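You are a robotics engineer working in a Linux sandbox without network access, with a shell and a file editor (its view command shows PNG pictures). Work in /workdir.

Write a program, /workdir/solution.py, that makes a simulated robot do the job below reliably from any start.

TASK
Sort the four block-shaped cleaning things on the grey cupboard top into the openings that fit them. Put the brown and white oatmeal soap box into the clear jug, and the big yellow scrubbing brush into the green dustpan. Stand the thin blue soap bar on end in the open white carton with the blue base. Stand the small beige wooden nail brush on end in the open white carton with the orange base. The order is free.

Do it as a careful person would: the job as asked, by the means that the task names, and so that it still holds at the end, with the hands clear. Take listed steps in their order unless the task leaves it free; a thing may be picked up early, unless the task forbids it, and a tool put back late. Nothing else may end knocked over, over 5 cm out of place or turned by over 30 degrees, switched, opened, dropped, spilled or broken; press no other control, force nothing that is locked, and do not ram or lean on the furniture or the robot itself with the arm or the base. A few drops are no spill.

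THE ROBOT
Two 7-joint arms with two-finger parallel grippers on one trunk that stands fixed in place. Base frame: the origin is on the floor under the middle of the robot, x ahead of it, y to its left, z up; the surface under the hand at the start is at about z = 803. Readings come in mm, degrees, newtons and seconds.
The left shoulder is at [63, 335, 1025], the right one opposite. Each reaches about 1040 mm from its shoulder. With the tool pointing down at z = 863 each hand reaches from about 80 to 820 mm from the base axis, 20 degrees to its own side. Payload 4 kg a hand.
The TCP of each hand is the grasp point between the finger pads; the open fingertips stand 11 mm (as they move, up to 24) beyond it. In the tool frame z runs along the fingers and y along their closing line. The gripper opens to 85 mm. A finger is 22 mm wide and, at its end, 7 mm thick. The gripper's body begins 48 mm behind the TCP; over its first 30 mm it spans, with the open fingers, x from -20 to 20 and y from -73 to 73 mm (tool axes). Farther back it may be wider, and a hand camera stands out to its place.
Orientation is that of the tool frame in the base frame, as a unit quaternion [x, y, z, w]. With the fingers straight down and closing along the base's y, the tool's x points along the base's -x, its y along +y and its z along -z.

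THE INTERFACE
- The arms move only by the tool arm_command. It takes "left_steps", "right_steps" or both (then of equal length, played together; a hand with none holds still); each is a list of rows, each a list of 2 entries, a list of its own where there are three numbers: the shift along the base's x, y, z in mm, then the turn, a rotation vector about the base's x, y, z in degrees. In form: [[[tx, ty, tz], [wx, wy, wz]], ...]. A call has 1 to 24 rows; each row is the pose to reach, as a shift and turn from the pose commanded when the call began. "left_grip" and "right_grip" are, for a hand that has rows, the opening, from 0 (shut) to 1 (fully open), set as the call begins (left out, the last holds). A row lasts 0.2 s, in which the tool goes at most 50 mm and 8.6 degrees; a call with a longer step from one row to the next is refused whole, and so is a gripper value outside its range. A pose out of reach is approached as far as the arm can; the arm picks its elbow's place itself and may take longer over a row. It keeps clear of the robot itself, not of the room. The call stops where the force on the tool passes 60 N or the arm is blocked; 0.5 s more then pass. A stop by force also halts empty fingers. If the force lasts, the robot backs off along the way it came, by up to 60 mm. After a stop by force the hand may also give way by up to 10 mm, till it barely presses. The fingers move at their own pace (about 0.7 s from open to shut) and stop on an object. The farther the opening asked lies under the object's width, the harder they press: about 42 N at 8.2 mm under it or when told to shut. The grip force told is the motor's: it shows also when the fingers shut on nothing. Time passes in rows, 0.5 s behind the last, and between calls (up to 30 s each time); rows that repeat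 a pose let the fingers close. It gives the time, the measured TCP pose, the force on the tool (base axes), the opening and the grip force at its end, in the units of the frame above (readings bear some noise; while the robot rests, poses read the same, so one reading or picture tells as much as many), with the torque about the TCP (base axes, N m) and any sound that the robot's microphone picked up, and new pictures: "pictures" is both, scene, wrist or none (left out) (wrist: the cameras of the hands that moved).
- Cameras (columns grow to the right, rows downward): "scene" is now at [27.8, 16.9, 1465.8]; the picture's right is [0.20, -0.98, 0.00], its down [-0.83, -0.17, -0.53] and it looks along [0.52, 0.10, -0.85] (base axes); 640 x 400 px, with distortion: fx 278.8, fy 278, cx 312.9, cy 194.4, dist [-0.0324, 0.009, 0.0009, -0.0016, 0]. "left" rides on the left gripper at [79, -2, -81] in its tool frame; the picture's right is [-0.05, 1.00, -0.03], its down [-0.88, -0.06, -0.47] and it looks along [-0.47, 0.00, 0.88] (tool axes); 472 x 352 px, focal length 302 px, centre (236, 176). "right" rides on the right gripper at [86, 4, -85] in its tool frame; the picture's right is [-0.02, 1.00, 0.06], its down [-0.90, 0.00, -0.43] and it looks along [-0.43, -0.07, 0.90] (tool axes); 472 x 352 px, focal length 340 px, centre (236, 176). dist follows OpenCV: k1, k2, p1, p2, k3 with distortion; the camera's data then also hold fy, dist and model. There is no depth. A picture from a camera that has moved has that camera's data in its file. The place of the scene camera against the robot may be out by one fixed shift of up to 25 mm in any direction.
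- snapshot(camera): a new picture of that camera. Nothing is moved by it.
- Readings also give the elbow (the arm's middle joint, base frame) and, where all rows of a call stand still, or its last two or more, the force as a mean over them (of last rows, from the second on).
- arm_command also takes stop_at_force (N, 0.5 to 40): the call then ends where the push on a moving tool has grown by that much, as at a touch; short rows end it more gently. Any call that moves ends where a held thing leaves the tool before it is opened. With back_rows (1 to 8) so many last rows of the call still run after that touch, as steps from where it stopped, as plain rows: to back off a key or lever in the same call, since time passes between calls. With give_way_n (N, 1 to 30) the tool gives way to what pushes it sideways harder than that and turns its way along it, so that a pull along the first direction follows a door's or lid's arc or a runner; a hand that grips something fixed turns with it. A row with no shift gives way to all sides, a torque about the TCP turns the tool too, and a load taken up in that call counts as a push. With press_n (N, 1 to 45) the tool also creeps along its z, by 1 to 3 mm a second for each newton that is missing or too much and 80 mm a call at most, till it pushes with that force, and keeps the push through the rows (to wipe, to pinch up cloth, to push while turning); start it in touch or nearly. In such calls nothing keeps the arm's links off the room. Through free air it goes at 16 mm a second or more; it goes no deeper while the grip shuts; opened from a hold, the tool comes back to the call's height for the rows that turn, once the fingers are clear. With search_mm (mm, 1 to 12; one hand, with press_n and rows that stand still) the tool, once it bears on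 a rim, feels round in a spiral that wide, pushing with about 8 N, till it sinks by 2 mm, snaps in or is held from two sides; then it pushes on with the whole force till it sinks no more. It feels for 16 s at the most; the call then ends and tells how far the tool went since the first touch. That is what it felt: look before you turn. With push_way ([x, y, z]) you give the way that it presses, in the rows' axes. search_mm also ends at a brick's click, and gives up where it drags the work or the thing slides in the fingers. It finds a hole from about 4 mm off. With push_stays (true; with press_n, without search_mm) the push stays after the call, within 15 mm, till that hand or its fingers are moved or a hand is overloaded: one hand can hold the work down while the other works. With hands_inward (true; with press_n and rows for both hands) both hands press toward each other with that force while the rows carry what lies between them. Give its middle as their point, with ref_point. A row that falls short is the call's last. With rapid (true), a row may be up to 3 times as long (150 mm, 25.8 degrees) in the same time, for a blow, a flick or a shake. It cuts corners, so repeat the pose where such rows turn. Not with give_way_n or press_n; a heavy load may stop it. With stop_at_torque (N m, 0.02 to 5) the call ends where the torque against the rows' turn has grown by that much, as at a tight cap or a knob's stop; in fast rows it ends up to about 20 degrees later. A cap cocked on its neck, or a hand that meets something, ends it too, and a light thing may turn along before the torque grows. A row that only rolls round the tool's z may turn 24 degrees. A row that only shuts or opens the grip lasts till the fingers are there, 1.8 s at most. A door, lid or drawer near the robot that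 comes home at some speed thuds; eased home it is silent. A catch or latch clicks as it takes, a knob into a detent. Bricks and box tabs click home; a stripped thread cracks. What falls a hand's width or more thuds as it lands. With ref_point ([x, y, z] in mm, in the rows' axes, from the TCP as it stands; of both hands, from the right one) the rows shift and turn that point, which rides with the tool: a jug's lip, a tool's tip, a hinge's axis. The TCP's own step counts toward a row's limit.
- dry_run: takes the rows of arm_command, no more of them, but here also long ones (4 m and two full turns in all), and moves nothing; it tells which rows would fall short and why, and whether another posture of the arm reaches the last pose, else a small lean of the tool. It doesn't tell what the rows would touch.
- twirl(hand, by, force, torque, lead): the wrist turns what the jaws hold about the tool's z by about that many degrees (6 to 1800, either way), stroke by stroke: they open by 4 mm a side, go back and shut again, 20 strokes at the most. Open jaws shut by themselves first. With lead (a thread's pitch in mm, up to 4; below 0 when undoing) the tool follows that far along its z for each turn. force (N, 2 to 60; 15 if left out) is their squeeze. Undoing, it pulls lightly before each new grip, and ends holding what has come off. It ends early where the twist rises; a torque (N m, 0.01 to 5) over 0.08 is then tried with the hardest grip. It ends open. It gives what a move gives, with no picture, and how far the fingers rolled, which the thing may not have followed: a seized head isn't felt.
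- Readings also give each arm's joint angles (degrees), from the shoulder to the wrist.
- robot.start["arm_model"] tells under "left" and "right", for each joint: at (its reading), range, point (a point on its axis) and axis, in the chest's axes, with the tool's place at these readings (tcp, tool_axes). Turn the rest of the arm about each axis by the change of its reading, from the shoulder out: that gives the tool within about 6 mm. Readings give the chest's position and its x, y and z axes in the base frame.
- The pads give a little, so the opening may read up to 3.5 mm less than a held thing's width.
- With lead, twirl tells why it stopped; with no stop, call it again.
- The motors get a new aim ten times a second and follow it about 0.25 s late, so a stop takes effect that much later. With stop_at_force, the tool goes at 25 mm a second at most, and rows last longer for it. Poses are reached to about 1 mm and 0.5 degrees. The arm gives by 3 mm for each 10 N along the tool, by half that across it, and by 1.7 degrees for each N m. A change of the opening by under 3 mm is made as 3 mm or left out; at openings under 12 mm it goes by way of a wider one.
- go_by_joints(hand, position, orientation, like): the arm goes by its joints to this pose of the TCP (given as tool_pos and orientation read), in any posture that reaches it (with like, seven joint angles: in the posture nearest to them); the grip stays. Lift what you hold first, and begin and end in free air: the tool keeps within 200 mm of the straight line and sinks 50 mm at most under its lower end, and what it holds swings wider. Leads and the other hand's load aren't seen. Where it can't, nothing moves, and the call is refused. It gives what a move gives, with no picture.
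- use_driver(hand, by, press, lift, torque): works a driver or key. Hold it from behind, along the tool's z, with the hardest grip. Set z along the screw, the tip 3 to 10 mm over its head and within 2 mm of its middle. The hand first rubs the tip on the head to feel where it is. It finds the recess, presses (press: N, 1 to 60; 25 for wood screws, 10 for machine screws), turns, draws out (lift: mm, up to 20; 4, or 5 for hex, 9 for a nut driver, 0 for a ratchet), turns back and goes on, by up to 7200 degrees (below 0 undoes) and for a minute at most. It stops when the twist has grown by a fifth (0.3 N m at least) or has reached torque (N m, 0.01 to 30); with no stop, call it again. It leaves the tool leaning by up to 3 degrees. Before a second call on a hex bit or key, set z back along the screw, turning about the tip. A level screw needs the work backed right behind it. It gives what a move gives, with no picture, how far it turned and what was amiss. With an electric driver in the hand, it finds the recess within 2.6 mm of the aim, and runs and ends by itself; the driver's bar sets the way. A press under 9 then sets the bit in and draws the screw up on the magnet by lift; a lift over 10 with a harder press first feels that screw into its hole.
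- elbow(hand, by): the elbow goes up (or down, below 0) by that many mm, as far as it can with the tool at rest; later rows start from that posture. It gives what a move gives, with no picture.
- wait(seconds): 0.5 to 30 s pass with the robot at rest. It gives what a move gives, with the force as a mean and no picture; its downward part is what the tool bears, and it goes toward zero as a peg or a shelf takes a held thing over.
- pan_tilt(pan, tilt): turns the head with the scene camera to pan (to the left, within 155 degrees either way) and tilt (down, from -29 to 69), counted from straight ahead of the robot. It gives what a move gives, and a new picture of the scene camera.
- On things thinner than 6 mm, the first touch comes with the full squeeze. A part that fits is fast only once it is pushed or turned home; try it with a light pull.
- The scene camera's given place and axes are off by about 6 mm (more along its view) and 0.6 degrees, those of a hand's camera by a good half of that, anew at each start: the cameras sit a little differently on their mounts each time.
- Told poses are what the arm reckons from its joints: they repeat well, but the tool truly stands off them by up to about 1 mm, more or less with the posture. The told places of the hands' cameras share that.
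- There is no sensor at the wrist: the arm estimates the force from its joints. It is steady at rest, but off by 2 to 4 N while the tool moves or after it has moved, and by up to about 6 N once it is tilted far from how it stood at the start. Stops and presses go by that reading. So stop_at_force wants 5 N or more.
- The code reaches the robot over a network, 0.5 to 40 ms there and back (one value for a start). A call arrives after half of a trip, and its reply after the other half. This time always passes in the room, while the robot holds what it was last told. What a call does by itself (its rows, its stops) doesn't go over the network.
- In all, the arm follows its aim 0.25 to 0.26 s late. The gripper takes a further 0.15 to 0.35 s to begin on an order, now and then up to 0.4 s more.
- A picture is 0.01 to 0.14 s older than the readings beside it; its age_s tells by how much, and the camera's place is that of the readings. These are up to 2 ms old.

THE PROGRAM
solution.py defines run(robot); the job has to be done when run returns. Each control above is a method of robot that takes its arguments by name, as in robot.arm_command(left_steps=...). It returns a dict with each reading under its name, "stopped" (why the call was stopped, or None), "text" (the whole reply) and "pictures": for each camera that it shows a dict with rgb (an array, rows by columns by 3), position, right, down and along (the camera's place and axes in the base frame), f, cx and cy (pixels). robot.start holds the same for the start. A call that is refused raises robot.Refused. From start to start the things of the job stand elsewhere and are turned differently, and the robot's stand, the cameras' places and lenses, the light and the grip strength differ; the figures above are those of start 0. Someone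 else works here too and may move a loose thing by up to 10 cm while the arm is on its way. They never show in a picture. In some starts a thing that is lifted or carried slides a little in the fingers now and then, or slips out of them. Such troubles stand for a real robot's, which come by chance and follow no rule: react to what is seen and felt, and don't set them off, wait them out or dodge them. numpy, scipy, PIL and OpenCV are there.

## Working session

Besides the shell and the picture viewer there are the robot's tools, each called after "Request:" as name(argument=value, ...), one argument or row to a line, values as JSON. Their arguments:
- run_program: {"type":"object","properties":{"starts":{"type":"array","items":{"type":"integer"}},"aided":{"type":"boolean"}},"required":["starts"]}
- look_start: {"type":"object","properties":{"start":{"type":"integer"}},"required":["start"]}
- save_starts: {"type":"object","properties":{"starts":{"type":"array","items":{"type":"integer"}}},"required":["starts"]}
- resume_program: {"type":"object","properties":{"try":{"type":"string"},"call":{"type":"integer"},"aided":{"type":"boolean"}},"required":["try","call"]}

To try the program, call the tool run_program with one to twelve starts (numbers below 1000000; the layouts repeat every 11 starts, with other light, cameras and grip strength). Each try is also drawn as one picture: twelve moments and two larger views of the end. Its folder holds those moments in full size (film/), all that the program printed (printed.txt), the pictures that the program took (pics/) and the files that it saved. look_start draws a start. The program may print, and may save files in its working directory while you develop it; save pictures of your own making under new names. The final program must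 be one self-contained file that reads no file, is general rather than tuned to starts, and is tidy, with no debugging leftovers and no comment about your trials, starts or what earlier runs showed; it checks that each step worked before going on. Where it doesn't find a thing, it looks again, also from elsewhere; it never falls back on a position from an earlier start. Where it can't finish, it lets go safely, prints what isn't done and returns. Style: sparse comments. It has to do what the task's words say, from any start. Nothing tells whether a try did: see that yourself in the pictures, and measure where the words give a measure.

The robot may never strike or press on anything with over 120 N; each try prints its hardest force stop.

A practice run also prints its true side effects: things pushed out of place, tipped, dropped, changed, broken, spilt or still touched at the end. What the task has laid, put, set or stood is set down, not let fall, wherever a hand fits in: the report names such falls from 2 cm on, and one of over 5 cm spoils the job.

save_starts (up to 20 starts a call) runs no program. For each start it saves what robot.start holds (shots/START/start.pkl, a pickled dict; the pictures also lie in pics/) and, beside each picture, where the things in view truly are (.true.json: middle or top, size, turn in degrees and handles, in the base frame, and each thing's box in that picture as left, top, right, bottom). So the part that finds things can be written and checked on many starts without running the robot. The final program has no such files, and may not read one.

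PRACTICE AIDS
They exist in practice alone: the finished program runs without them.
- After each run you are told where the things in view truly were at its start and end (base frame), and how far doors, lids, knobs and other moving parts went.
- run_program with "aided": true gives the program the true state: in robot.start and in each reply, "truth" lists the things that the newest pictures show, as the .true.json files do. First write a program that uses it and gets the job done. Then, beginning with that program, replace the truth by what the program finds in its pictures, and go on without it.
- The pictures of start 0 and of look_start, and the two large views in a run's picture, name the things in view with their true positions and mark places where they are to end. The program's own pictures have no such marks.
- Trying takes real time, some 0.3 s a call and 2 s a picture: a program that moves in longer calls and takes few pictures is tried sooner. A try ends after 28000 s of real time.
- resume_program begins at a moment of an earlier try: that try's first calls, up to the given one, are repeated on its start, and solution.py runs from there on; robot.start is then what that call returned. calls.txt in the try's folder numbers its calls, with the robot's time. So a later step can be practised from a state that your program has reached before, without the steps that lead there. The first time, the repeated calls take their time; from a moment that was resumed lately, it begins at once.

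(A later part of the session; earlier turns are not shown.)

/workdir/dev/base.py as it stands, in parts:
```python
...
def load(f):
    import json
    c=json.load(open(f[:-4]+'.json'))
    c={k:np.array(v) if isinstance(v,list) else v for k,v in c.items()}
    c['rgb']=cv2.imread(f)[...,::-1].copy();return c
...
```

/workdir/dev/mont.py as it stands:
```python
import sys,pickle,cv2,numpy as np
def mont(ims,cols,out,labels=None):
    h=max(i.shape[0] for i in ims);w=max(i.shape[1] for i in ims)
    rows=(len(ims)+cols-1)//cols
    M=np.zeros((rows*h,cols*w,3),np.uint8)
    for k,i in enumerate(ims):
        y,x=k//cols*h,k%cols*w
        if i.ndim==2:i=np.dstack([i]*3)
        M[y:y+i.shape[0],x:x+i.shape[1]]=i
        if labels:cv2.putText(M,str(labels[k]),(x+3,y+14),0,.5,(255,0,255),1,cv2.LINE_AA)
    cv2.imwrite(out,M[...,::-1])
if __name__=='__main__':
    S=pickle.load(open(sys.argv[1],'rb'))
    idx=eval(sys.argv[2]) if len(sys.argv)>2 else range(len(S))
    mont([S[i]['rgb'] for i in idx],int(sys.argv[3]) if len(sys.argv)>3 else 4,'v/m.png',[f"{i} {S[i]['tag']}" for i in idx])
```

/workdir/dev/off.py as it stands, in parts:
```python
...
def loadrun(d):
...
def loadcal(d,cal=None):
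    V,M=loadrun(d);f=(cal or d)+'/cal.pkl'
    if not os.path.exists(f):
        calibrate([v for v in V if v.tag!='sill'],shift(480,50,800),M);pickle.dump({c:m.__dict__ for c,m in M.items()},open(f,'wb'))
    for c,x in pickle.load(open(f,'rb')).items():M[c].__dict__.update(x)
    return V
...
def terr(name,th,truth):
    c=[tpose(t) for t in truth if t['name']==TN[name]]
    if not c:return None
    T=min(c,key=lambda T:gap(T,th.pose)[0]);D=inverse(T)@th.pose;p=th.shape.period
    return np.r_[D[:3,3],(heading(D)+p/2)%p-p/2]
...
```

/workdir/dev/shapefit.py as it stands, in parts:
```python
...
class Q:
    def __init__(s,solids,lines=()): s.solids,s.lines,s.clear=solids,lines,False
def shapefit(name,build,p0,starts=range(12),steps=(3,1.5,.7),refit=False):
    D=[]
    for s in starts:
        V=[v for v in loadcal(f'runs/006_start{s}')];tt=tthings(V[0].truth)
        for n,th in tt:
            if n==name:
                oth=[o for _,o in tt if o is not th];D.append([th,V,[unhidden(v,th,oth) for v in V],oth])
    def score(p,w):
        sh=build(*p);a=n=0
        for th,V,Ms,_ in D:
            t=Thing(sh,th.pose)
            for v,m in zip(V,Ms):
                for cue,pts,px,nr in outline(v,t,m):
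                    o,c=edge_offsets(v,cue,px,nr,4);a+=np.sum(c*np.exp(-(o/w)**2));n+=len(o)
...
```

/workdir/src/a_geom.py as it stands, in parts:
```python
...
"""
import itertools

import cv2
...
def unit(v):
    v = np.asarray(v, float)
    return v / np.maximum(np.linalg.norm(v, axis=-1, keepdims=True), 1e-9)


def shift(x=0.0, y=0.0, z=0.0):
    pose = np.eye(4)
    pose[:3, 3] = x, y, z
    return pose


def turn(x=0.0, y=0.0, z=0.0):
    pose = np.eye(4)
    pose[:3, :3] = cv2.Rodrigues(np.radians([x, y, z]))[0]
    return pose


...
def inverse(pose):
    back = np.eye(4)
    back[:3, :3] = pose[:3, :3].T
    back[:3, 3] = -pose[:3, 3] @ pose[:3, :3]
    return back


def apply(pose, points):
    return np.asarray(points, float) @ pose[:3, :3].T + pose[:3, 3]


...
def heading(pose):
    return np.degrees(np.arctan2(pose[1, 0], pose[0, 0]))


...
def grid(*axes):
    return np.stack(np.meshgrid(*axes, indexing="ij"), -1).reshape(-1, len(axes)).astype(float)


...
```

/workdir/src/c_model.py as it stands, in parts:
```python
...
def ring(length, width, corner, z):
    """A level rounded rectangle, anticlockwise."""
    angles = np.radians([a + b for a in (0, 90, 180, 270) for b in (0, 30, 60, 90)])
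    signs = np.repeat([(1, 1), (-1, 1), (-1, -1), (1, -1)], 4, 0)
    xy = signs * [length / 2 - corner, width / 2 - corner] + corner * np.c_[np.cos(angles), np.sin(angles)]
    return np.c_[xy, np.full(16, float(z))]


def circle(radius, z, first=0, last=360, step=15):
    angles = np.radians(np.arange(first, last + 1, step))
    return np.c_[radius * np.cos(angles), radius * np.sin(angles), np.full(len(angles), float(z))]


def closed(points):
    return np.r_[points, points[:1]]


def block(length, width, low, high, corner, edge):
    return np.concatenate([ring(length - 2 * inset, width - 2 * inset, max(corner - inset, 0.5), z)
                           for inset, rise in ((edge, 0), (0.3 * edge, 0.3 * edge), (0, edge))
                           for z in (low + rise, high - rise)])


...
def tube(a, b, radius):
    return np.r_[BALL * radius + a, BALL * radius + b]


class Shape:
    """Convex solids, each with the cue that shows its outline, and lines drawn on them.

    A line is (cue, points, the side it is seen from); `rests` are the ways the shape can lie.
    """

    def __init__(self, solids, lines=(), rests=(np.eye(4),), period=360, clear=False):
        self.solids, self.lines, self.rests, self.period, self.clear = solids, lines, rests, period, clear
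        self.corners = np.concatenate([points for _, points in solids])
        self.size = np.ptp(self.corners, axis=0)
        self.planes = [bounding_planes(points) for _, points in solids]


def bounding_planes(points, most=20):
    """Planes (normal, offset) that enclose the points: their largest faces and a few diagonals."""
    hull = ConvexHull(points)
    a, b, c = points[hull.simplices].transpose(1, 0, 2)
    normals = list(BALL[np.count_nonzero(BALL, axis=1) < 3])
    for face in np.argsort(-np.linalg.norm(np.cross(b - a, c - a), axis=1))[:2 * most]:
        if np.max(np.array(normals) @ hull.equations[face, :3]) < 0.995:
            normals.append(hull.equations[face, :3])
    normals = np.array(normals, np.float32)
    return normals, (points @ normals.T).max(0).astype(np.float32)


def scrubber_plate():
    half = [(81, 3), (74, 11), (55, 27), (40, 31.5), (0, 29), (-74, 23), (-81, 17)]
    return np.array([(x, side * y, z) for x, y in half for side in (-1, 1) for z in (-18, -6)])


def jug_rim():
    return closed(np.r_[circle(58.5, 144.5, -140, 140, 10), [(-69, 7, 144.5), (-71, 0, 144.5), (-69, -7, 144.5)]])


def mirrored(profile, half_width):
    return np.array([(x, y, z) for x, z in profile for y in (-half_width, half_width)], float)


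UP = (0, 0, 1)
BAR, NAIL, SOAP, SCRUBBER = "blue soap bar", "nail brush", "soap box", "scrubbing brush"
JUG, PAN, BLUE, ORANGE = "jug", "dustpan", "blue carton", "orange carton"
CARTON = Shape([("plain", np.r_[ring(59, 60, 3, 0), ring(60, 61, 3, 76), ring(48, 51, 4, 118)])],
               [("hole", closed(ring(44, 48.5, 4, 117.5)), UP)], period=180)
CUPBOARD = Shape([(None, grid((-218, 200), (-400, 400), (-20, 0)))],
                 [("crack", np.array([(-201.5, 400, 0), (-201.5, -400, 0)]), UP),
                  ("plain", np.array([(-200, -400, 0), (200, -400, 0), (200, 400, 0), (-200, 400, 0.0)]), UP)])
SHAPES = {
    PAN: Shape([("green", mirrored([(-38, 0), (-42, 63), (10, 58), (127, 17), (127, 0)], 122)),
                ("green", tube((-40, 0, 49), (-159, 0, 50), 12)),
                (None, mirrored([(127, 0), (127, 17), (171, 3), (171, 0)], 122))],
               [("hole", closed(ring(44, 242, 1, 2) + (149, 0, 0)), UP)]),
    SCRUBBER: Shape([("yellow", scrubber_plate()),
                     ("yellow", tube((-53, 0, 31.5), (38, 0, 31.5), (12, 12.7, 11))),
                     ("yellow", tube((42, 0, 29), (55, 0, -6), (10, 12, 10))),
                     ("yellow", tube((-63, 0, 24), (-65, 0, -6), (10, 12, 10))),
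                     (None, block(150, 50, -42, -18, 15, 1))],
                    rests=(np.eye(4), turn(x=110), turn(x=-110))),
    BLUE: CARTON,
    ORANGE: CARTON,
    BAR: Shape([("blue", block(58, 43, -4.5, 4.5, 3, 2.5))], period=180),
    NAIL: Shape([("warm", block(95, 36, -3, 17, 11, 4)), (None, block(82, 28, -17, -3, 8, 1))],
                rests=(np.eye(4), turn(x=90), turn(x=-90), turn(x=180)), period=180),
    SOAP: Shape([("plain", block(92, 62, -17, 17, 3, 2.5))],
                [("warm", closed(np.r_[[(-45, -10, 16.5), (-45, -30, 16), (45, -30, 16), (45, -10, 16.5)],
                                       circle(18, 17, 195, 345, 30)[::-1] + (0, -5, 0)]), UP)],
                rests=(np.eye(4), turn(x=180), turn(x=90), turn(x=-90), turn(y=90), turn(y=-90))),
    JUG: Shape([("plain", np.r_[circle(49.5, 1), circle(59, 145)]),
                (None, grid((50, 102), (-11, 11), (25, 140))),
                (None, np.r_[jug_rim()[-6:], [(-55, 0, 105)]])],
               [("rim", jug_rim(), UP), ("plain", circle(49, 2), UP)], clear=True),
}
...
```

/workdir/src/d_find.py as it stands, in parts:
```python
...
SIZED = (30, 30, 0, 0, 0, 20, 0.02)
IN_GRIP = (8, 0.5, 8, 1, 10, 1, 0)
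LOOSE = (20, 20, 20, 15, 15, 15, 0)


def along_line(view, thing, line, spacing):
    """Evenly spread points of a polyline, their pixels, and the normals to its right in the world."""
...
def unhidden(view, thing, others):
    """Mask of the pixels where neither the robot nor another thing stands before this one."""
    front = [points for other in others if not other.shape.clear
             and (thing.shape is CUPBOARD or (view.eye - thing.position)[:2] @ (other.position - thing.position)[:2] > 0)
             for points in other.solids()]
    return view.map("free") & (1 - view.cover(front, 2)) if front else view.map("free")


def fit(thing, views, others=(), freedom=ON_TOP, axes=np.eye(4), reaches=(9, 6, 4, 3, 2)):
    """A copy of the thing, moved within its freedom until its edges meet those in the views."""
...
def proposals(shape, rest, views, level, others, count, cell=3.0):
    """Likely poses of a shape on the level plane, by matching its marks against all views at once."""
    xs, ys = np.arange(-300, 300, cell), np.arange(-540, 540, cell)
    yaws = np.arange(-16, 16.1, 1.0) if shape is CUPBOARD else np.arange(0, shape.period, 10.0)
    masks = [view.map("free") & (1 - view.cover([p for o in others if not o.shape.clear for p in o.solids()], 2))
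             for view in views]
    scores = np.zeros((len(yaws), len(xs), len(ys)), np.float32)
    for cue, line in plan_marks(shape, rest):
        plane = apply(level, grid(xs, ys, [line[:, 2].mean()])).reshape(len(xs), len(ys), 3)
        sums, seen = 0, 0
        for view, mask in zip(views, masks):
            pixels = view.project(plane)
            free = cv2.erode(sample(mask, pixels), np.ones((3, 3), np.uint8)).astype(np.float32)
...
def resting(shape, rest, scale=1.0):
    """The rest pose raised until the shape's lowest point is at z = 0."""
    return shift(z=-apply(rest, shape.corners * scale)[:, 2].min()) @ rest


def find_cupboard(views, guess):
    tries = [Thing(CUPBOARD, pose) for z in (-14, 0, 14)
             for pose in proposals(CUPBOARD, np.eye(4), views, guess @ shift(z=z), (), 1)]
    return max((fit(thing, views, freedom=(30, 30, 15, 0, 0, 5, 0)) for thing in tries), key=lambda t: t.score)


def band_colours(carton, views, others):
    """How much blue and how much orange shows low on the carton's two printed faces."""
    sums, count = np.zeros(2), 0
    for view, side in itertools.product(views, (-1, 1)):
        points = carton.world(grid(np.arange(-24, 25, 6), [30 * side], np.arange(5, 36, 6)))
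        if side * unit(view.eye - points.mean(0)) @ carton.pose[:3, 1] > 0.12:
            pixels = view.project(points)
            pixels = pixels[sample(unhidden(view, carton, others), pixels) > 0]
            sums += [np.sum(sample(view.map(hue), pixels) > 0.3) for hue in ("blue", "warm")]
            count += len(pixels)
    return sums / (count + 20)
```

View /workdir/v/m.png

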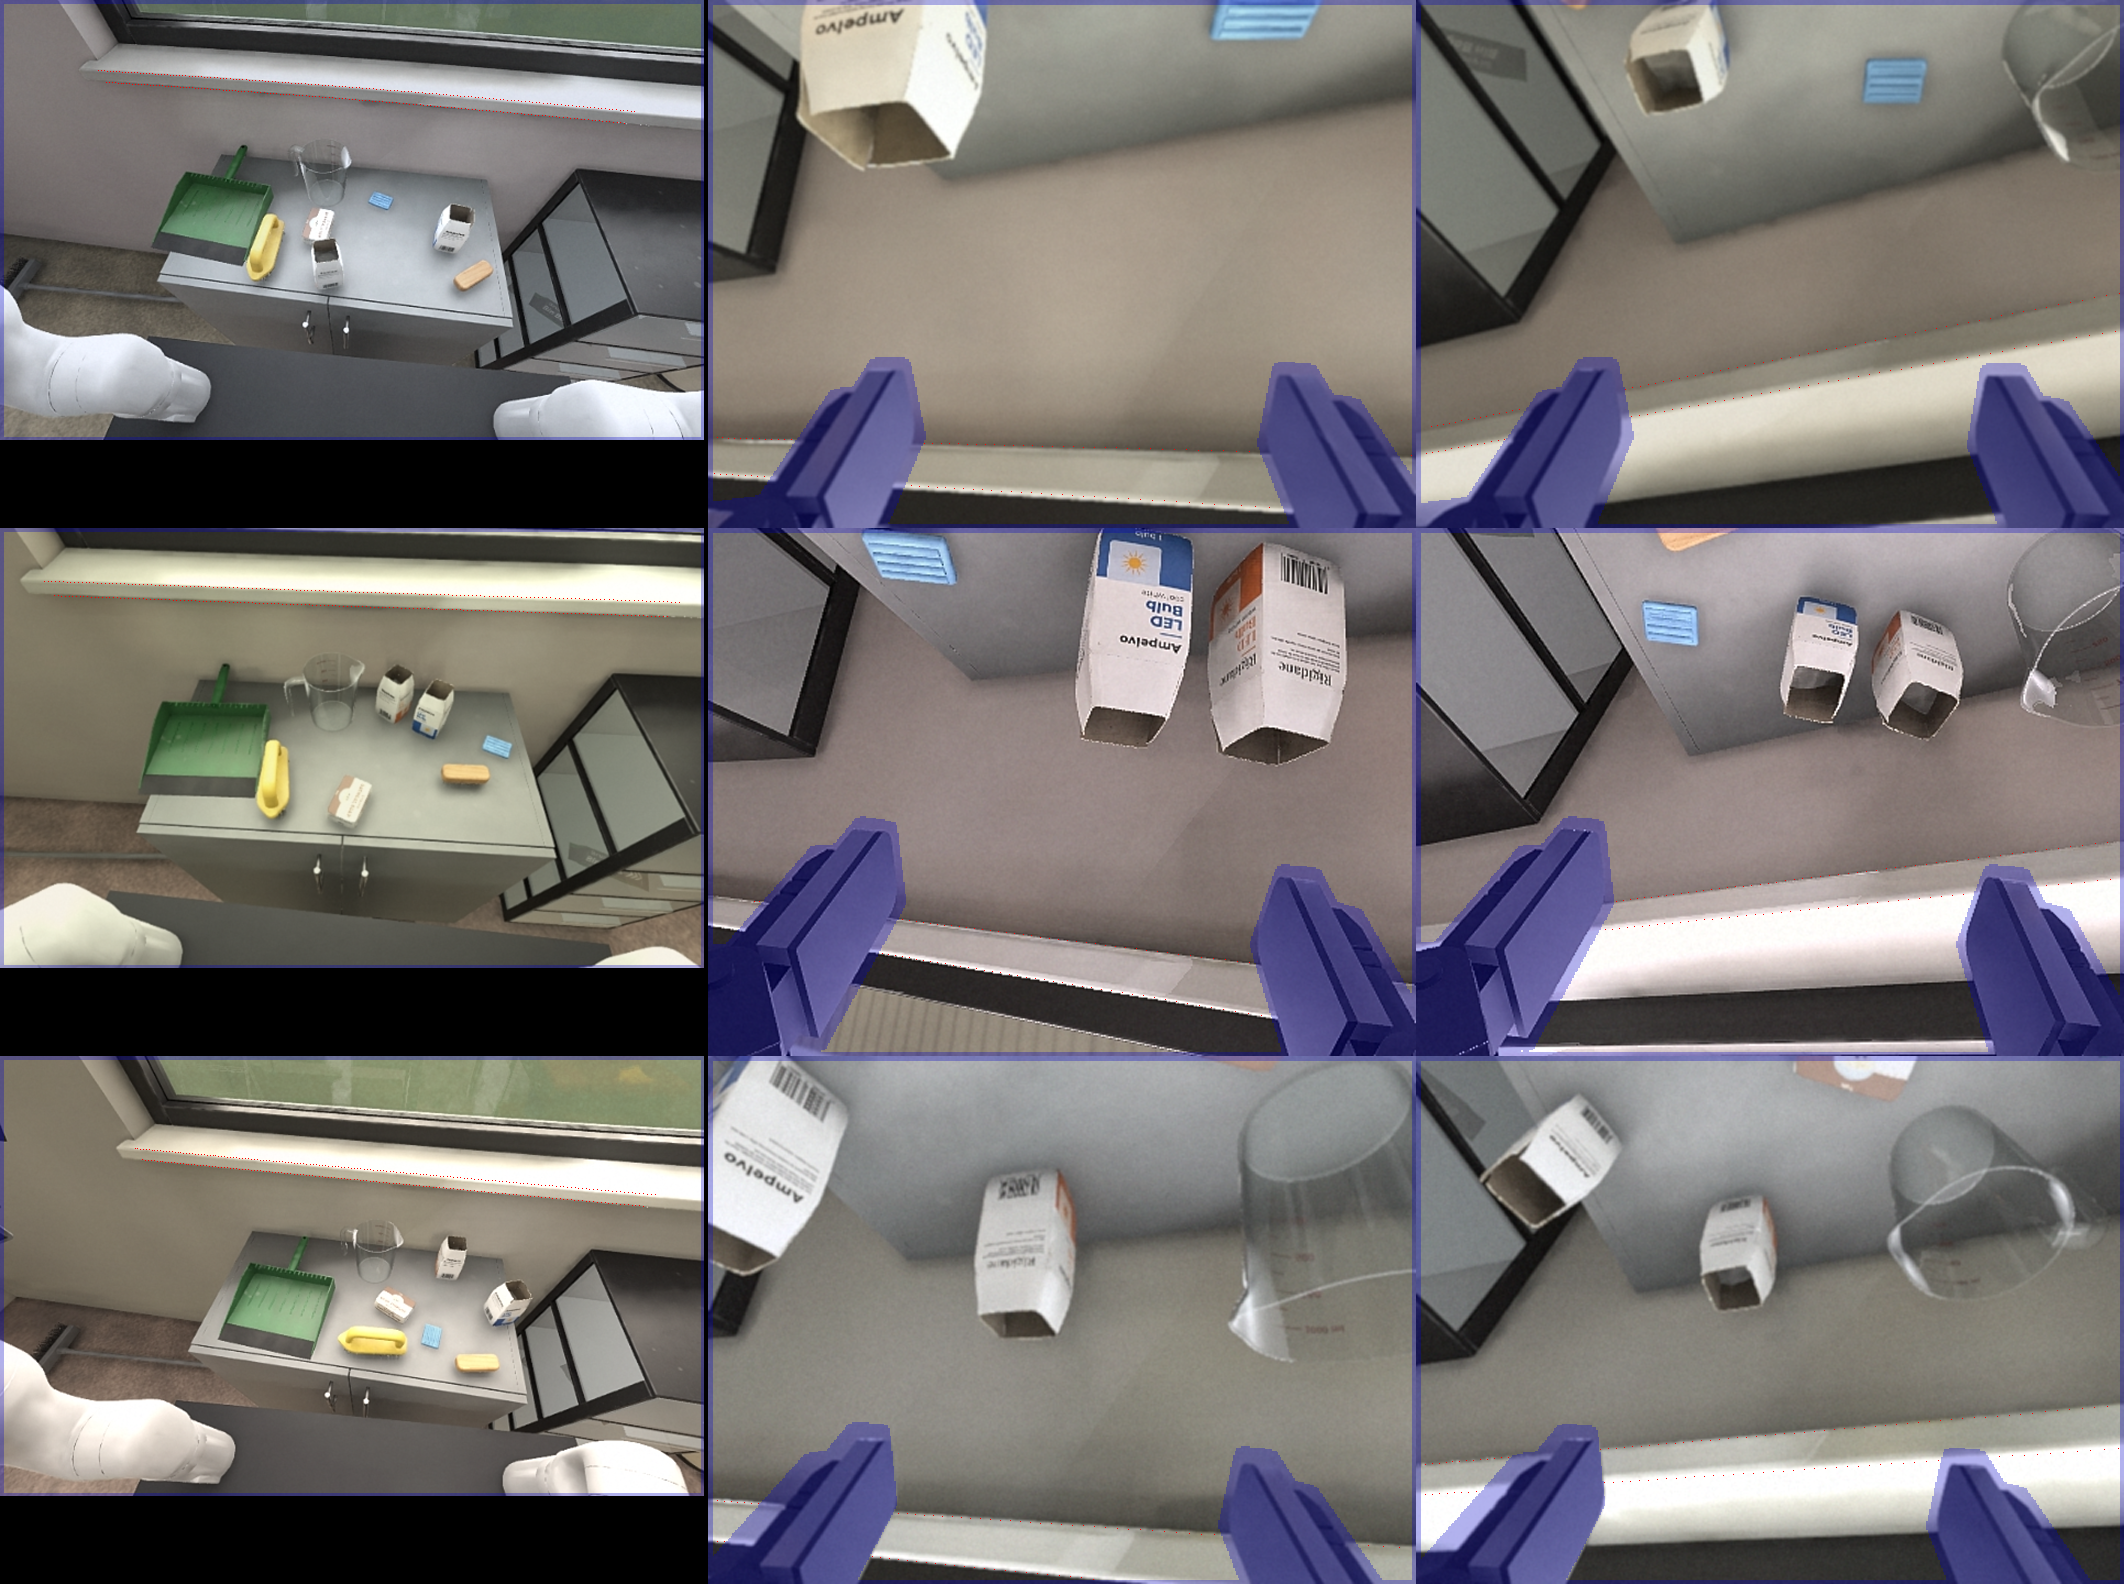

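```bash
cd /workdir && python - <<'EOF'
p='src/c_model.py';s=open(p).read()
a=s.index('class Shape:');b=s.index('def bounding_planes')
s=s[:a]+'''class Shape:
    """Convex solids, each with the cue that shows its outline, and lines drawn on them.

    A line is (cue, points, the side it is seen from). `rests` are the ways the shape can lie,
    `handle` is the box (middle, size) that the fingers take, `hollow` the room in a container.
    """

    def __init__(self, solids, lines=(), rests=(np.eye(4),), period=360, handle=None, hollow=None, hides=True):
        self.solids, self.lines, self.rests, self.period, self.hides = solids, lines, rests, period, hides
        self.corners = np.concatenate([points for _, points in solids])
        self.low, self.high = self.corners.min(0), self.corners.max(0)
        self.handle = np.array(handle or ((0, 0, 0), self.high - self.low), float)
        self.planes = [bounding_planes(points) for _, points in solids]
        self.hollow = None if hollow is None else Shape([(None, hollow)])

    @functools.cached_property
    def skin(self):
        return np.concatenate([surface_points(points) for _, points in self.solids])

    def distance(self, points):
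        """A lower bound of each point's distance from the shape, negative inside it."""
        columns = np.ascontiguousarray(points.T, np.float32)
        outside = np.min([(normals @ columns - offsets[:, None]).max(0) for normals, offsets in self.planes], 0)
        return np.maximum(outside, -self.hollow.distance(points)) if self.hollow else outside


def surface_points(points):
    spacing = np.clip(np.ptp(points, axis=0).max() / 6, 6, 20)
    spots = []
    for a, b, c in points[ConvexHull(points).simplices]:
        steps = np.linspace(0, 1, int(1.5 * np.linalg.norm([b - a, c - a, c - b], axis=1).max() / spacing) + 2)
        shares = grid(steps, steps)
        spots.append(a + shares[shares.sum(1) < 1.001] @ [b - a, c - a])
    spots = np.concatenate(spots)
    return np.r_[points, spots[np.unique(np.round(spots / spacing), axis=0, return_index=True)[1]]]


'''+s[b:]
a=s.index('def jug_rim')
s=s[:a]+'''def jug_rim():
    return closed(np.r_[circle(58.5, 145.5, -140, 140, 10), [(-69, 7, 145.5), (-71, 0, 145.5), (-69, -7, 145.5)]])


def mirrored(*points):
    return np.array([(x, side * y, z) for x, y, z in points for side in (-1, 1)], float)


def boxes(*spans):
    return Shape([(None, grid(*span)) for span in spans])


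UP = np.array([0.0, 0.0, 1.0])
BAR, NAIL, SOAP, SCRUBBER = "blue soap bar", "nail brush", "soap box", "scrubbing brush"
JUG, PAN, BLUE, ORANGE = "jug", "dustpan", "blue carton", "orange carton"
GOALS = {SCRUBBER: PAN, SOAP: JUG, NAIL: ORANGE, BAR: BLUE}
ON_END = (turn(y=90), turn(y=-90))
ON_ANY_FACE = (np.eye(4), turn(x=90), turn(x=-90), turn(x=180)) + ON_END

CARTON = Shape([("plain", np.r_[ring(58.5, 58, 3, 0), ring(62, 61, 3, 76), ring(45, 52.5, 3, 120.5)])],
               [("hole", closed(ring(44, 51, 3, 120.5)), UP)], period=180,
               hollow=grid((-22, 22), (-24.5, 24.5), (3, 400)))
SHAPES = {
    PAN: Shape([("green", mirrored((-44.5, 121, 0), (-43.5, 121.5, 47.5), (12, 121, 48), (126, 123, 9.5), (126, 123, 0))),
                ("green", tube((-40, 0, 47), (-159, 0, 47), 12)),
                (None, grid((-50, -28), (-12, 12), (40, 64))),
                (None, mirrored((126, 123, 0), (126, 123, 12), (171.5, 123, 3), (171.5, 123, 0)))],
               [("hole", closed(ring(45.5, 245, 1, 2) + (149, 0, 0)), UP)],
               hollow=grid((-28, 400), (-116, 116), (4, 400)), hides=False),
    SCRUBBER: Shape([("yellow", scrubber_plate()),
                     ("yellow", tube((-53, 0, 31.5), (38, 0, 31.5), (12, 12.7, 11))),
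                     ("yellow", tube((42, 0, 29), (55, 0, -6), (10, 12, 10))),
                     ("yellow", tube((-63, 0, 24), (-65, 0, -6), (10, 12, 10))),
                     (None, block(150, 50, -42, -18, 15, 1))],
                    rests=(np.eye(4), turn(x=115), turn(x=-115), turn(x=78), turn(x=-78)),
                    handle=((-5, 0, 31.5), (80, 25.5, 22))),
    BLUE: CARTON,
    ORANGE: CARTON,
    BAR: Shape([("blue", block(58, 43, -4.5, 4.5, 3, 2.5))], rests=ON_ANY_FACE, period=180),
    NAIL: Shape([("warm", block(96, 36.5, -3, 17, 11, 4)), (None, block(82, 28, -17, -3, 8, 1))],
                rests=ON_ANY_FACE),
    SOAP: Shape([("plain", block(92, 62, -17, 17, 3, 2.5))],
                [("warm", closed(np.r_[[(-45, -10, 16.5), (-45, -30, 16), (45, -30, 16), (45, -10, 16.5)],
                                       circle(18, 17, 195, 345, 30)[::-1] + (0, -5, 0)]), UP)],
                rests=ON_ANY_FACE),
    JUG: Shape([("plain", np.r_[circle(50.5, 0), circle(60.5, 145.5)]),
                (None, grid((50, 102), (-11, 11), (25, 140))),
                (None, np.r_[jug_rim()[-6:], [(-55, 0, 105)]])],
               [("rim", jug_rim(), UP), ("plain", circle(50, 1.5), UP)],
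               hollow=np.r_[circle(45, 4, step=20), circle(71, 400, step=20)], hides=False),
}

CUPBOARD = Shape([(None, grid((-220, 200), (-400, 400), (-800, 0)))],
                 [("crack", np.array([(-202, 400, -2), (-202, -400, -2.0)]), UP),
                  ("plain", np.array([(-220.5, 400, -2.5), (-220.5, -400, -2.5)]), UP),
                  ("plain", np.array([(-200, -400, 0), (199, -400, 0), (199, 400, 0), (-200, 400, 0.0)]), UP)])
# Around the cupboard, in its frame: wall, window sill, window, and the cabinet to its right.
ROOM = boxes(((203, 400), (-1500, 1500), (-800, 270)), ((161, 400), (-1500, 1500), (247, 283)),
             ((270, 400), (-1500, 1500), (270, 1500)), ((-300, 203), (-1400, -570), (-800, 100)))
UNSEEN = boxes(((-220, 200), (-440, 440), (0, 150)))
TRUNK = boxes(((-200, 140), (-420, 420), (0, 930)), ((-200, 110), (-100, 100), (930, 1600)))


class Thing:
    def __init__(self, shape, pose, scale=1.0):
        self.shape, self.pose, self.scale = shape, pose, scale
        self.score = self.support = 0.0

    def moved(self, pose):
        return Thing(self.shape, pose, self.scale)

    @property
    def position(self):
        return self.pose[:3, 3]

    @property
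    def corners(self):
        return self.world(self.shape.corners)

    @property
    def skin(self):
        return self.world(self.shape.skin)

    def world(self, points):
        return apply(self.pose, np.asarray(points, float) * self.scale)

    def local(self, points):
        return apply(inverse(self.pose), points) / self.scale

    def solids(self):
        return [self.world(points) for _, points in self.shape.solids]

    def clearance(self, points, most=40.0):
        """How near the points come to the thing, counted up to `most`."""
        local = self.local(points)
        local = local[np.all((local > self.shape.low - most) & (local < self.shape.high + most), axis=1)]
        return min(most, self.shape.distance(local).min() * self.scale) if len(local) else most

    def contains(self, other):
        spot = self.local([other.position])
        return self.shape.hollow.distance(spot)[0] < 0 and np.all(spot < self.shape.high)

    def strays(self, other):
        """The farthest that any corner lies from its place in another pose of the same thing."""
        return np.linalg.norm(self.corners - other.corners, axis=1).max()
'''
s=s.replace('''    return np.array([(x, side * y, z) for x, y in half for side in (-1, 1) for z in (-18, -6)])''','''    return mirrored(*[(x, y, z) for x, y in half for z in (-18, -6)])''')
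open(p,'w').write(s)
p='src/a_geom.py';s=open(p).read()
s=s.replace('import itertools\n','import functools\nimport itertools\n');open(p,'w').write(s)
p='src/d_find.py';s=open(p).read()
s=s.replace('not other.shape.clear','other.shape.hides').replace('not o.shape.clear','o.shape.hides')
a=s.index('def find_cupboard');b=s.index('def band_colours')
s=s[:a]+'''def best_of(things):
    return max(things, key=lambda thing: thing.score)


def find_cupboard(views, guess, rises):
    freedom = (30, 30, 15 * (len(views) > 1), 0, 0, 5, 0)
    rough = best_of(fit(Thing(CUPBOARD, pose), views, (), freedom) for z in rises
                    for pose in proposals(CUPBOARD, np.eye(4), views, guess @ shift(z=z), (), 1))
    return best_of(fit(rough.moved(rough.pose @ shift(x)), views, (), freedom) for x in (-18, 0, 18))


'''+s[b:]
s+='''

def as_carton(name, carton, views, others):
    """The carton turned so that its printed faces match; its score is zero if their colour is wrong."""
    turns = [carton.moved(carton.pose @ turn(z=yaw)) for yaw in (0, 90)]
    shares = np.array([band_colours(turned, views, others) for turned in turns])
    which, colour = np.unravel_index(shares.argmax(), shares.shape)
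    carton = fit(turns[which], views, others, reaches=(5, 3, 2, 2))
    carton.score *= (BLUE, ORANGE)[colour] == name and shares.max() > 0.06
    return carton


def find(name, views, top, others):
    """The best sighting of a thing anywhere on the cupboard, however it lies."""
    shape, sightings = SHAPES[name], []
    for rest in shape.rests:
        for pose in proposals(shape, resting(shape, rest), views, top, others, 4):
            thing = fit(Thing(shape, pose), views, others)
            sightings.append(as_carton(name, thing, views, others) if shape is CARTON else thing)
        if best_of(sightings).score > SURE:
            break
    thing = best_of(sightings)
    sized = fit(thing, views, others, SIZED, reaches=(4, 3, 2, 2))
    return sized if sized.score > 1.15 * thing.score > 0 else thing
'''
s=s.replace('LOOSE = (20, 20, 20, 15, 15, 15, 0)\n','LOOSE = (20, 20, 20, 15, 15, 15, 0)\n# Share of a thing\'s outline that has to lie on clear edges.\nSEEN, SURE = 0.3, 0.5\n')
open(p,'w').write(s)
EOF
sed -i 's/s.solids,s.lines,s.clear=solids,lines,False/s.solids,s.lines,s.hides=solids,lines,True/' dev/shapefit.py
cat > t7.py <<'EOF'
exec(open('dev/off.py').read())
P=pickle.load(open('dev/cup.pkl','rb'))
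for s in eval(sys.argv[1]):
    V=[v for v in loadcal(f'runs/006_start{s}') if v.tag!='sill'];tr=V[0].truth
    raw=loadrun(f'runs/006_start{s}')[0][0]
    c0=find_cupboard([raw],shift(480,0,803),[0])
    t0=time.time();cb=find_cupboard(V,c0.pose,(-14,0,14))
    print('==',s,'first',c0.position-cb.position,round(heading(c0.pose)-heading(cb.pose),1),round(c0.score,2),'fine',cb.position-P[s][:3,3],round(cb.score,2),round(time.time()-t0,1))
    found={};o=[];dz=[]
    for name,sh in SHAPES.items():
        oth=list(found.values())
        th=found[name]=find(name,V,cb.pose,oth)
        e=terr(name,th,tr);X=apply(inverse(cb.pose),th.position)
        dz.append(fit(th,V,oth,(30,30,10,0,0,20,0),reaches=(3,2,2)).position[2]-th.position[2]+cb.position[2]-P[s][2,3])
        o.append(f'{name[:6]} {e[0]:.1f},{e[1]:.1f},{e[3]:.0f} s{th.score:.2f} X{X[0]:.0f}'+(f' sc{th.scale:.2f}' if th.scale!=1 else ''))
    print(' | '.join(o));print('   dz',np.array(dz),round(np.mean(dz),1),round(time.time()-t0,1),flush=True)
EOF
export OMP_NUM_THREADS=1 OPENBLAS_NUM_THREADS=1; python t7.py "range(0,6)" > /tmp/a.txt 2>&1 & python t7.py "range(6,12)" > /tmp/b.txt 2>&1; wait; cat /tmp/a.txt /tmp/b.txt
```

```text
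== 0 first [14.1 -6.6 -1.3] -0.4 0.67 fine [0.3 0.7 1.3] 0.54 6.2
dustpa 0.3,-0.4,0 s0.60 X23 | scrubb 0.7,-0.5,1 s0.67 X-120 | blue c 1.2,-0.3,2 s0.56 X-26 | orange -0.5,1.2,-1 s0.52 X-156 | blue s -0.2,-0.3,-0 s0.82 X78 | nail b -1.0,0.4,180 s0.83 X-123 | soap b 1.1,-0.4,-1 s0.62 X-37 | jug -0.4,1.0,2 s0.50 X87
   dz [ 1.4  2.3 -0.4  1.2  0.9  0.6  0.5  0.4] 0.9 13.9
== 1 first [ 4.   1.1 11.7] 0.4 0.82 fine [ 0.2 -0.1  0.3] 0.62 6.1
dustpa -2.9,1.2,-1 s0.63 X29 | scrubb 0.4,-0.8,-0 s0.69 X-130 | blue c -1.1,-0.4,0 s0.57 X-163 | orange -0.5,1.2,0 s0.55 X141 | blue s 0.4,0.1,-0 s0.79 X-160 | nail b 0.5,-0.2,-0 s0.84 X28 | soap b 0.4,0.4,-1 s0.56 X11 | jug -1.0,0.7,-0 s0.63 X36
   dz [-0.2  2.3  0.3 -0.1  0.8  1.5  0.   0.6] 0.6 13.9
== 2 first [ 9.1  0.1 -0.8] 0.1 0.67 fine [-0.2 -0.3 -0.2] 0.62 6.5
dustpa 0.4,0.6,0 s0.61 X28 | scrubb -0.2,0.7,1 s0.65 X-120 | blue c -0.4,-0.3,0 s0.56 X-97 | orange 0.6,0.7,0 s0.59 X-131 | blue s 1.7,-0.5,1 s0.83 X145 | nail b 1.4,0.5,-0 s0.86 X-41 | soap b 0.7,-0.1,-1 s0.63 X-74 | jug -0.9,-0.1,-1 s0.54 X104
   dz [-1.3  1.4 -1.2  1.2  0.4  0.2 -0.7 -0.7] -0.1 14.2
== 3 first [ 11.6 -18.6  -3.6] -0.8 0.68 fine [0.1 0.2 0.6] 0.71 6.1
dustpa -0.7,-0.5,-0 s0.62 X34 | scrubb -0.3,-0.4,1 s0.72 X-107 | blue c 0.2,-0.3,-1 s0.58 X77 | orange -0.7,2.6,0 s0.46 X117 | blue s 0.0,0.0,-0 s0.87 X23 | nail b -0.0,-0.2,-180 s0.88 X-65 | soap b 0.2,0.1,-1 s0.64 X-139 | jug -0.4,0.8,-1 s0.57 X93
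   dz [ 1.9  1.6 -0.5 -1.   1.3  0.5 -0.2 -0.2] 0.4 13.8
== 4 first [-9.9  7.8 -2. ] 0.2 0.83 fine [-0.1 -0.4 -0. ] 0.73 6.1
dustpa -0.3,-0.9,1 s0.63 X30 | scrubb 0.1,-0.7,1 s0.65 X-114 | blue c 0.6,0.5,1 s0.61 X-13 | orange -0.4,1.5,-1 s0.53 X-146 | blue s 1.0,-1.2,0 s0.85 X120 | nail b -0.3,-0.1,180 s0.87 X-156 | soap b 0.5,0.1,-2 s0.60 X-51 | jug -0.4,-0.3,0 s0.60 X70
   dz [-0.2  2.  -0.8  0.2  0.6  0.7 -0.4  0.3] 0.3 13.9
== 5 first [ -5.1 -14.8   2.8] -0.4 0.7 fine [-0.6 -0.2 -0.8] 0.65 6.1
dustpa -0.9,-1.8,1 s0.63 X22 | scrubb -1.1,-1.2,0 s0.71 X-119 | blue c -0.0,-0.4,0 s0.64 X-21 sc0.98 | orange 0.0,2.4,-1 s0.54 X109 | blue s -1.9,-0.9,-0 s0.85 X-102 | nail b 2.1,-0.2,-179 s0.86 X-134 | soap b 1.4,0.4,-1 s0.61 X-36 | jug 0.7,-0.3,-1 s0.60 X95
   dz [ 0.4 -0.2  0.6 -1.3 -1.2 -0.4 -1.5 -1.4] -0.6 13.8
== 6 first [11.9  7.7  4.1] -1.2 0.67 fine [0.4 0.4 0.9] 0.7 6.2
dustpa -1.4,-0.2,0 s0.57 X12 | scrubb -0.9,-0.6,-1 s0.61 X-121 | blue c -0.3,0.4,0 s0.63 X101 | orange -0.0,1.3,-0 s0.45 X-151 | blue s -0.7,0.0,-0 s0.79 X-17 | nail b -0.6,0.5,0 s0.73 X-169 | soap b -0.1,-0.6,-2 s0.56 X-85 | jug -0.6,0.5,-0 s0.62 X49
   dz [ 0.8  1.7  0.2  0.3  1.3  1.4 -0.   0.2] 0.7 14.2
== 7 first [ 8.8 22.2 -0. ] 0.3 0.69 fine [-0.5 -1.5 -1. ] 0.59 6.3
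dustpa -2.8,1.3,0 s0.58 X-18 | scrubb 0.0,-0.6,-0 s0.63 X-142 | blue c 0.8,1.8,-1 s0.56 X-5 | orange 0.1,2.1,-1 s0.51 X123 | blue s -0.0,0.0,0 s0.78 X-94 | nail b 0.4,-0.0,180 s0.78 X-155 | soap b -0.4,-1.5,-2 s0.54 X-25 | jug -1.5,-1.0,1 s0.53 X95
   dz [-2.   2.4 -1.3 -0.6  0.9  0.2 -0.5 -0.6] -0.2 14.1
== 8 first [ 4.  -3.1  6.4] -0.0 0.77 fine [0.2 0.2 0.6] 0.79 6.3
dustpa -0.4,0.1,-0 s0.63 X15 | scrubb -0.3,0.3,-0 s0.74 X-105 | blue c -0.5,-0.1,-0 s0.64 X127 | orange -0.4,0.5,-1 s0.44 X4 | blue s -0.4,0.2,0 s0.86 X-106 | nail b -0.1,0.7,0 s0.85 X166 | soap b 0.4,0.0,-0 s0.65 X-123 | jug -0.4,-0.7,-0 s0.68 X66
   dz [ 0.9  1.4  0.6 -1.1  1.4  0.8 -0.1  0.1] 0.5 13.9
== 9 first [10.7 -5.8 -1.6] -0.0 0.68 fine [-0.1 -0.1 -0.4] 0.72 6.1
dustpa -1.3,0.6,-1 s0.61 X-45 | scrubb 0.5,-0.2,0 s0.69 X-103 | blue c 0.1,1.6,1 s0.58 X115 | orange 0.8,2.2,0 s0.53 X110 | blue s -0.4,0.2,-0 s0.86 X-148 | nail b -0.2,0.0,180 s0.85 X-9 | soap b 0.3,0.2,-0 s0.64 X-90 | jug 0.2,0.4,-1 s0.61 X112
   dz [-0.2  0.4 -1.9 -2.2  0.  -0.1 -1.3 -1.1] -0.8 13.8
== 10 first [-10.    6.9  10.3] 0.2 0.72 fine [ 0.2 -0.3 -0.3] 0.71 6.0
dustpa 0.2,-0.5,0 s0.65 X13 | scrubb -0.0,-0.2,-0 s0.64 X-122 | blue c -0.8,0.4,0 s0.58 X-32 | orange 0.6,1.1,-0 s0.46 X-162 | blue s -1.2,-1.4,0 s0.85 X-41 | nail b -0.5,0.3,-180 s0.82 X-41 | soap b -0.1,0.2,-1 s0.64 X-88 | jug -0.9,-0.4,0 s0.56 X102
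   dz [-0.6  0.1 -0.8 -0.5 -0.7 -0.  -1.2 -0.9] -0.6 13.8
== 11 first [-7.6 -0.  -0.8] 0.2 0.8 fine [0.2 0.3 0.8] 0.61 6.3
dustpa -1.3,-0.9,0 s0.61 X22 | scrubb -0.7,-1.3,1 s0.70 X-120 | blue c 0.3,0.1,-0 s0.64 X-27 | orange 0.4,1.6,-2 s0.50 X-156 | blue s 0.0,0.5,-0 s0.89 X78 | nail b 0.4,0.2,179 s0.85 X-124 | soap b -0.2,-0.5,-1 s0.65 X-37 | jug -0.1,-0.2,1 s0.61 X87
   dz [ 1.2  2.5  0.3  0.1  0.8  0.4 -0.   0.3] 0.7 13.8
```

```bash
cd /workdir && sed -i 's/^            if n==name:/            if n==name and (WHICH is None or np.argmax(band_colours(th,V,[]))==WHICH):/' dev/shapefit.py && echo "WHICH=None" >> dev/shapefit.py && cat > t9.py <<'EOF'
exec(open('dev/shapefit.py').read())
WHICH=int(sys.argv[1])
print([t for t in loadcal(f'runs/006_start3')[0].truth if t['name']=='light bulb box'][WHICH])
def quad(p):
    c=np.array(p).reshape(4,3);out=[]
    for i in range(4):
        out+= [c[i]+unit(c[i-1]-c[i])*2.5,c[i]+unit(c[(i+1)%4]-c[i])*2.5]
    return np.array(out)
def rq(x0,x1,y0,y1,z): return quad([(x1,y1,z),(x0,y1,z),(x0,y0,z),(x1,y0,z)])
shapefit('light bulb box',lambda *p:Q([],[("hole", closed(rq(*p)), UP)]),[-22,22,-25.5,25.5,120],range(0,12),steps=(1.5,1,.7,.5))
shapefit('light bulb box',lambda *p:Q([("plain", np.r_[rq(*p[:4],0),rq(*p[4:9]),rq(*p[9:14])])]),[-29,29,-27,31,-30,30,-30,33,77,-23,23,-27,26,120],range(0,12),steps=(1.5,1,.7,.5))
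EOF
export OMP_NUM_THREADS=1 OPENBLAS_NUM_THREADS=1; python t9.py 0 > /tmp/a.txt 2>&1 & python t9.py 1 > /tmp/b.txt 2>&1; wait; cat /tmp/a.txt /tmp/b.txt; ls runs/005_start11 runs/005_start11/film; cat shots/0/*.true.json shots/0/pics/*scene*.true.json 2>/dev/null | tr -d ' \n' | cut -c1-2500
```

```text
{'name': 'light bulb box', 'centre': [576.0, -148.0, 865.0], 'size': [62.0, 62.0, 118.0], 'yaw': 63.0, 'tilt': 0, 'foot_top_z': [806.0, 924.0]}
light bulb box 1.5 0.55 [-22.   22.  -25.5  24.  120. ]
light bulb box 1 0.56 [-21.   22.  -26.5  24.  120. ]
light bulb box 0.7 0.574 [-21.7  21.3 -25.8  24.  120. ]
light bulb box 0.5 0.584 [-21.2  21.8 -25.8  24.5 120.5]
light bulb box 1.5 0.563 [-29.   29.  -27.   31.  -30.   30.  -28.5  33.   78.5 -21.5  21.5 -27.   24.5 120. ]
light bulb box 1 0.576 [-29.   29.  -28.   31.  -31.   30.  -27.5  33.   81.5 -21.5  21.5 -27.   24.5 120. ]
light bulb box 0.7 0.577 [-29.   29.  -28.   30.3 -31.   30.  -27.5  33.   81.5 -21.5  21.5 -26.3  24.5 120. ]
light bulb box 0.5 0.58 [-29.5  29.  -28.   30.3 -31.   30.5 -27.5  33.   81.5 -21.5  21.5 -26.8  24.5 120. ]
{'name': 'light bulb box', 'centre': [615.0, -64.0, 865.0], 'size': [62.0, 62.0, 118.0], 'yaw': -37.0, 'tilt': 0, 'foot_top_z': [806.0, 924.0]}
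light bulb box 1.5 0.548 [-22.   26.5 -19.5  25.5 120. ]
light bulb box 1 0.566 [-23.   26.5 -19.5  25.5 120. ]
light bulb box 0.7 0.566 [-23.   26.5 -19.5  26.2 120. ]
light bulb box 0.5 0.579 [-22.5  26.5 -19.5  25.7 120.5]
light bulb box 1.5 0.554 [-29.   30.5 -27.   31.  -30.   30.  -28.5  33.   77.  -23.   26.  -19.5  26.  120. ]
light bulb box 1 0.558 [-29.   30.5 -27.   31.  -31.   30.  -28.5  33.   76.  -23.   26.  -19.5  26.  120. ]
light bulb box 0.7 0.561 [-29.   30.5 -27.   31.  -31.   30.  -28.5  33.   76.  -23.   26.7 -19.5  26.  120. ]
light bulb box 0.5 0.562 [-29.   30.  -27.   31.  -31.   30.  -28.5  33.   76.  -23.   26.7 -19.5  26.  120. ]
runs/005_start11:
calls.txt
film
film.png
pics
printed.txt
shots.pkl
solution.py

runs/005_start11/film:
00_0s.png
01_11s.png
02_27s.png
03_45s.png
04_62s.png
05_83s.png
06_94s.png
07_109s.png
08_131s.png
09_156s.png
10_175s.png
11_186s.png
{"time_s":0.0,"things":[{"name":"bluesoapbar","centre":[548.0,-45.0,808.0],"size":[58.0,43.0,9.0],"yaw":-111.0,"tilt":0,"foot_top_z":[803.0,812.0],"box":[357,157,381,175]},{"name":"lightbulbbox","centre":[437.0,-209.0,862.0],"size":[62.0,62.0,118.0],"yaw":-10.0,"tilt":0,"foot_top_z":[803.0,921.0],"box":[414,173,457,221]},{"name":"nailbrush","centre":[339.0,-255.0,820.0],"size":[95.0,36.0,34.0],"yaw":125.0,"tilt":0,"foot_top_z":[803.0,837.0],"box":[430,229,468,256]},{"name":"lightbulbbox","centre":[319.0,70.0,862.0],"size":[62.0,62.0,118.0],"yaw":16.0,"tilt":0,"foot_top_z":[803.0,921.0],"box":[303,194,330,240]},{"name":"soapbox","centre":[440.0,108.0,820.0],"size":[92.0,62.0,34.0],"yaw":172.0,"tilt":0,"foot_top_z":[803.0,837.0],"box":[295,166,326,200]},{"name":"measuringjug","centre":[569.0,118.0,876.0],"size":[173.0,120.0,145.0],"yaw":69.0,"tilt":0,"foot_top_z":[803.0,948.0],"handles":[[597.0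,194.0,883.0]],"box":[289,102,346,167]},{"name":"scrubbingbrush","centre":[361.0,220.0,845.0],"size":[163.0,63.0,84.0],"yaw":175.0,"tilt":0,"foot_top_z":[803.0,887.0],"handles":[[371.0,219.0,878.0]],"box":[243,168,280,227]},{"name":"dustpan","centre":[509.0,374.0,835.0],"size":[343.0,245.0,64.0],"yaw":173.0,"tilt":0,"foot_top_z":[803.0,867.0],"handles":[[627.0,360.0,852.0]],"box":[163,104,272,212]}]}
```

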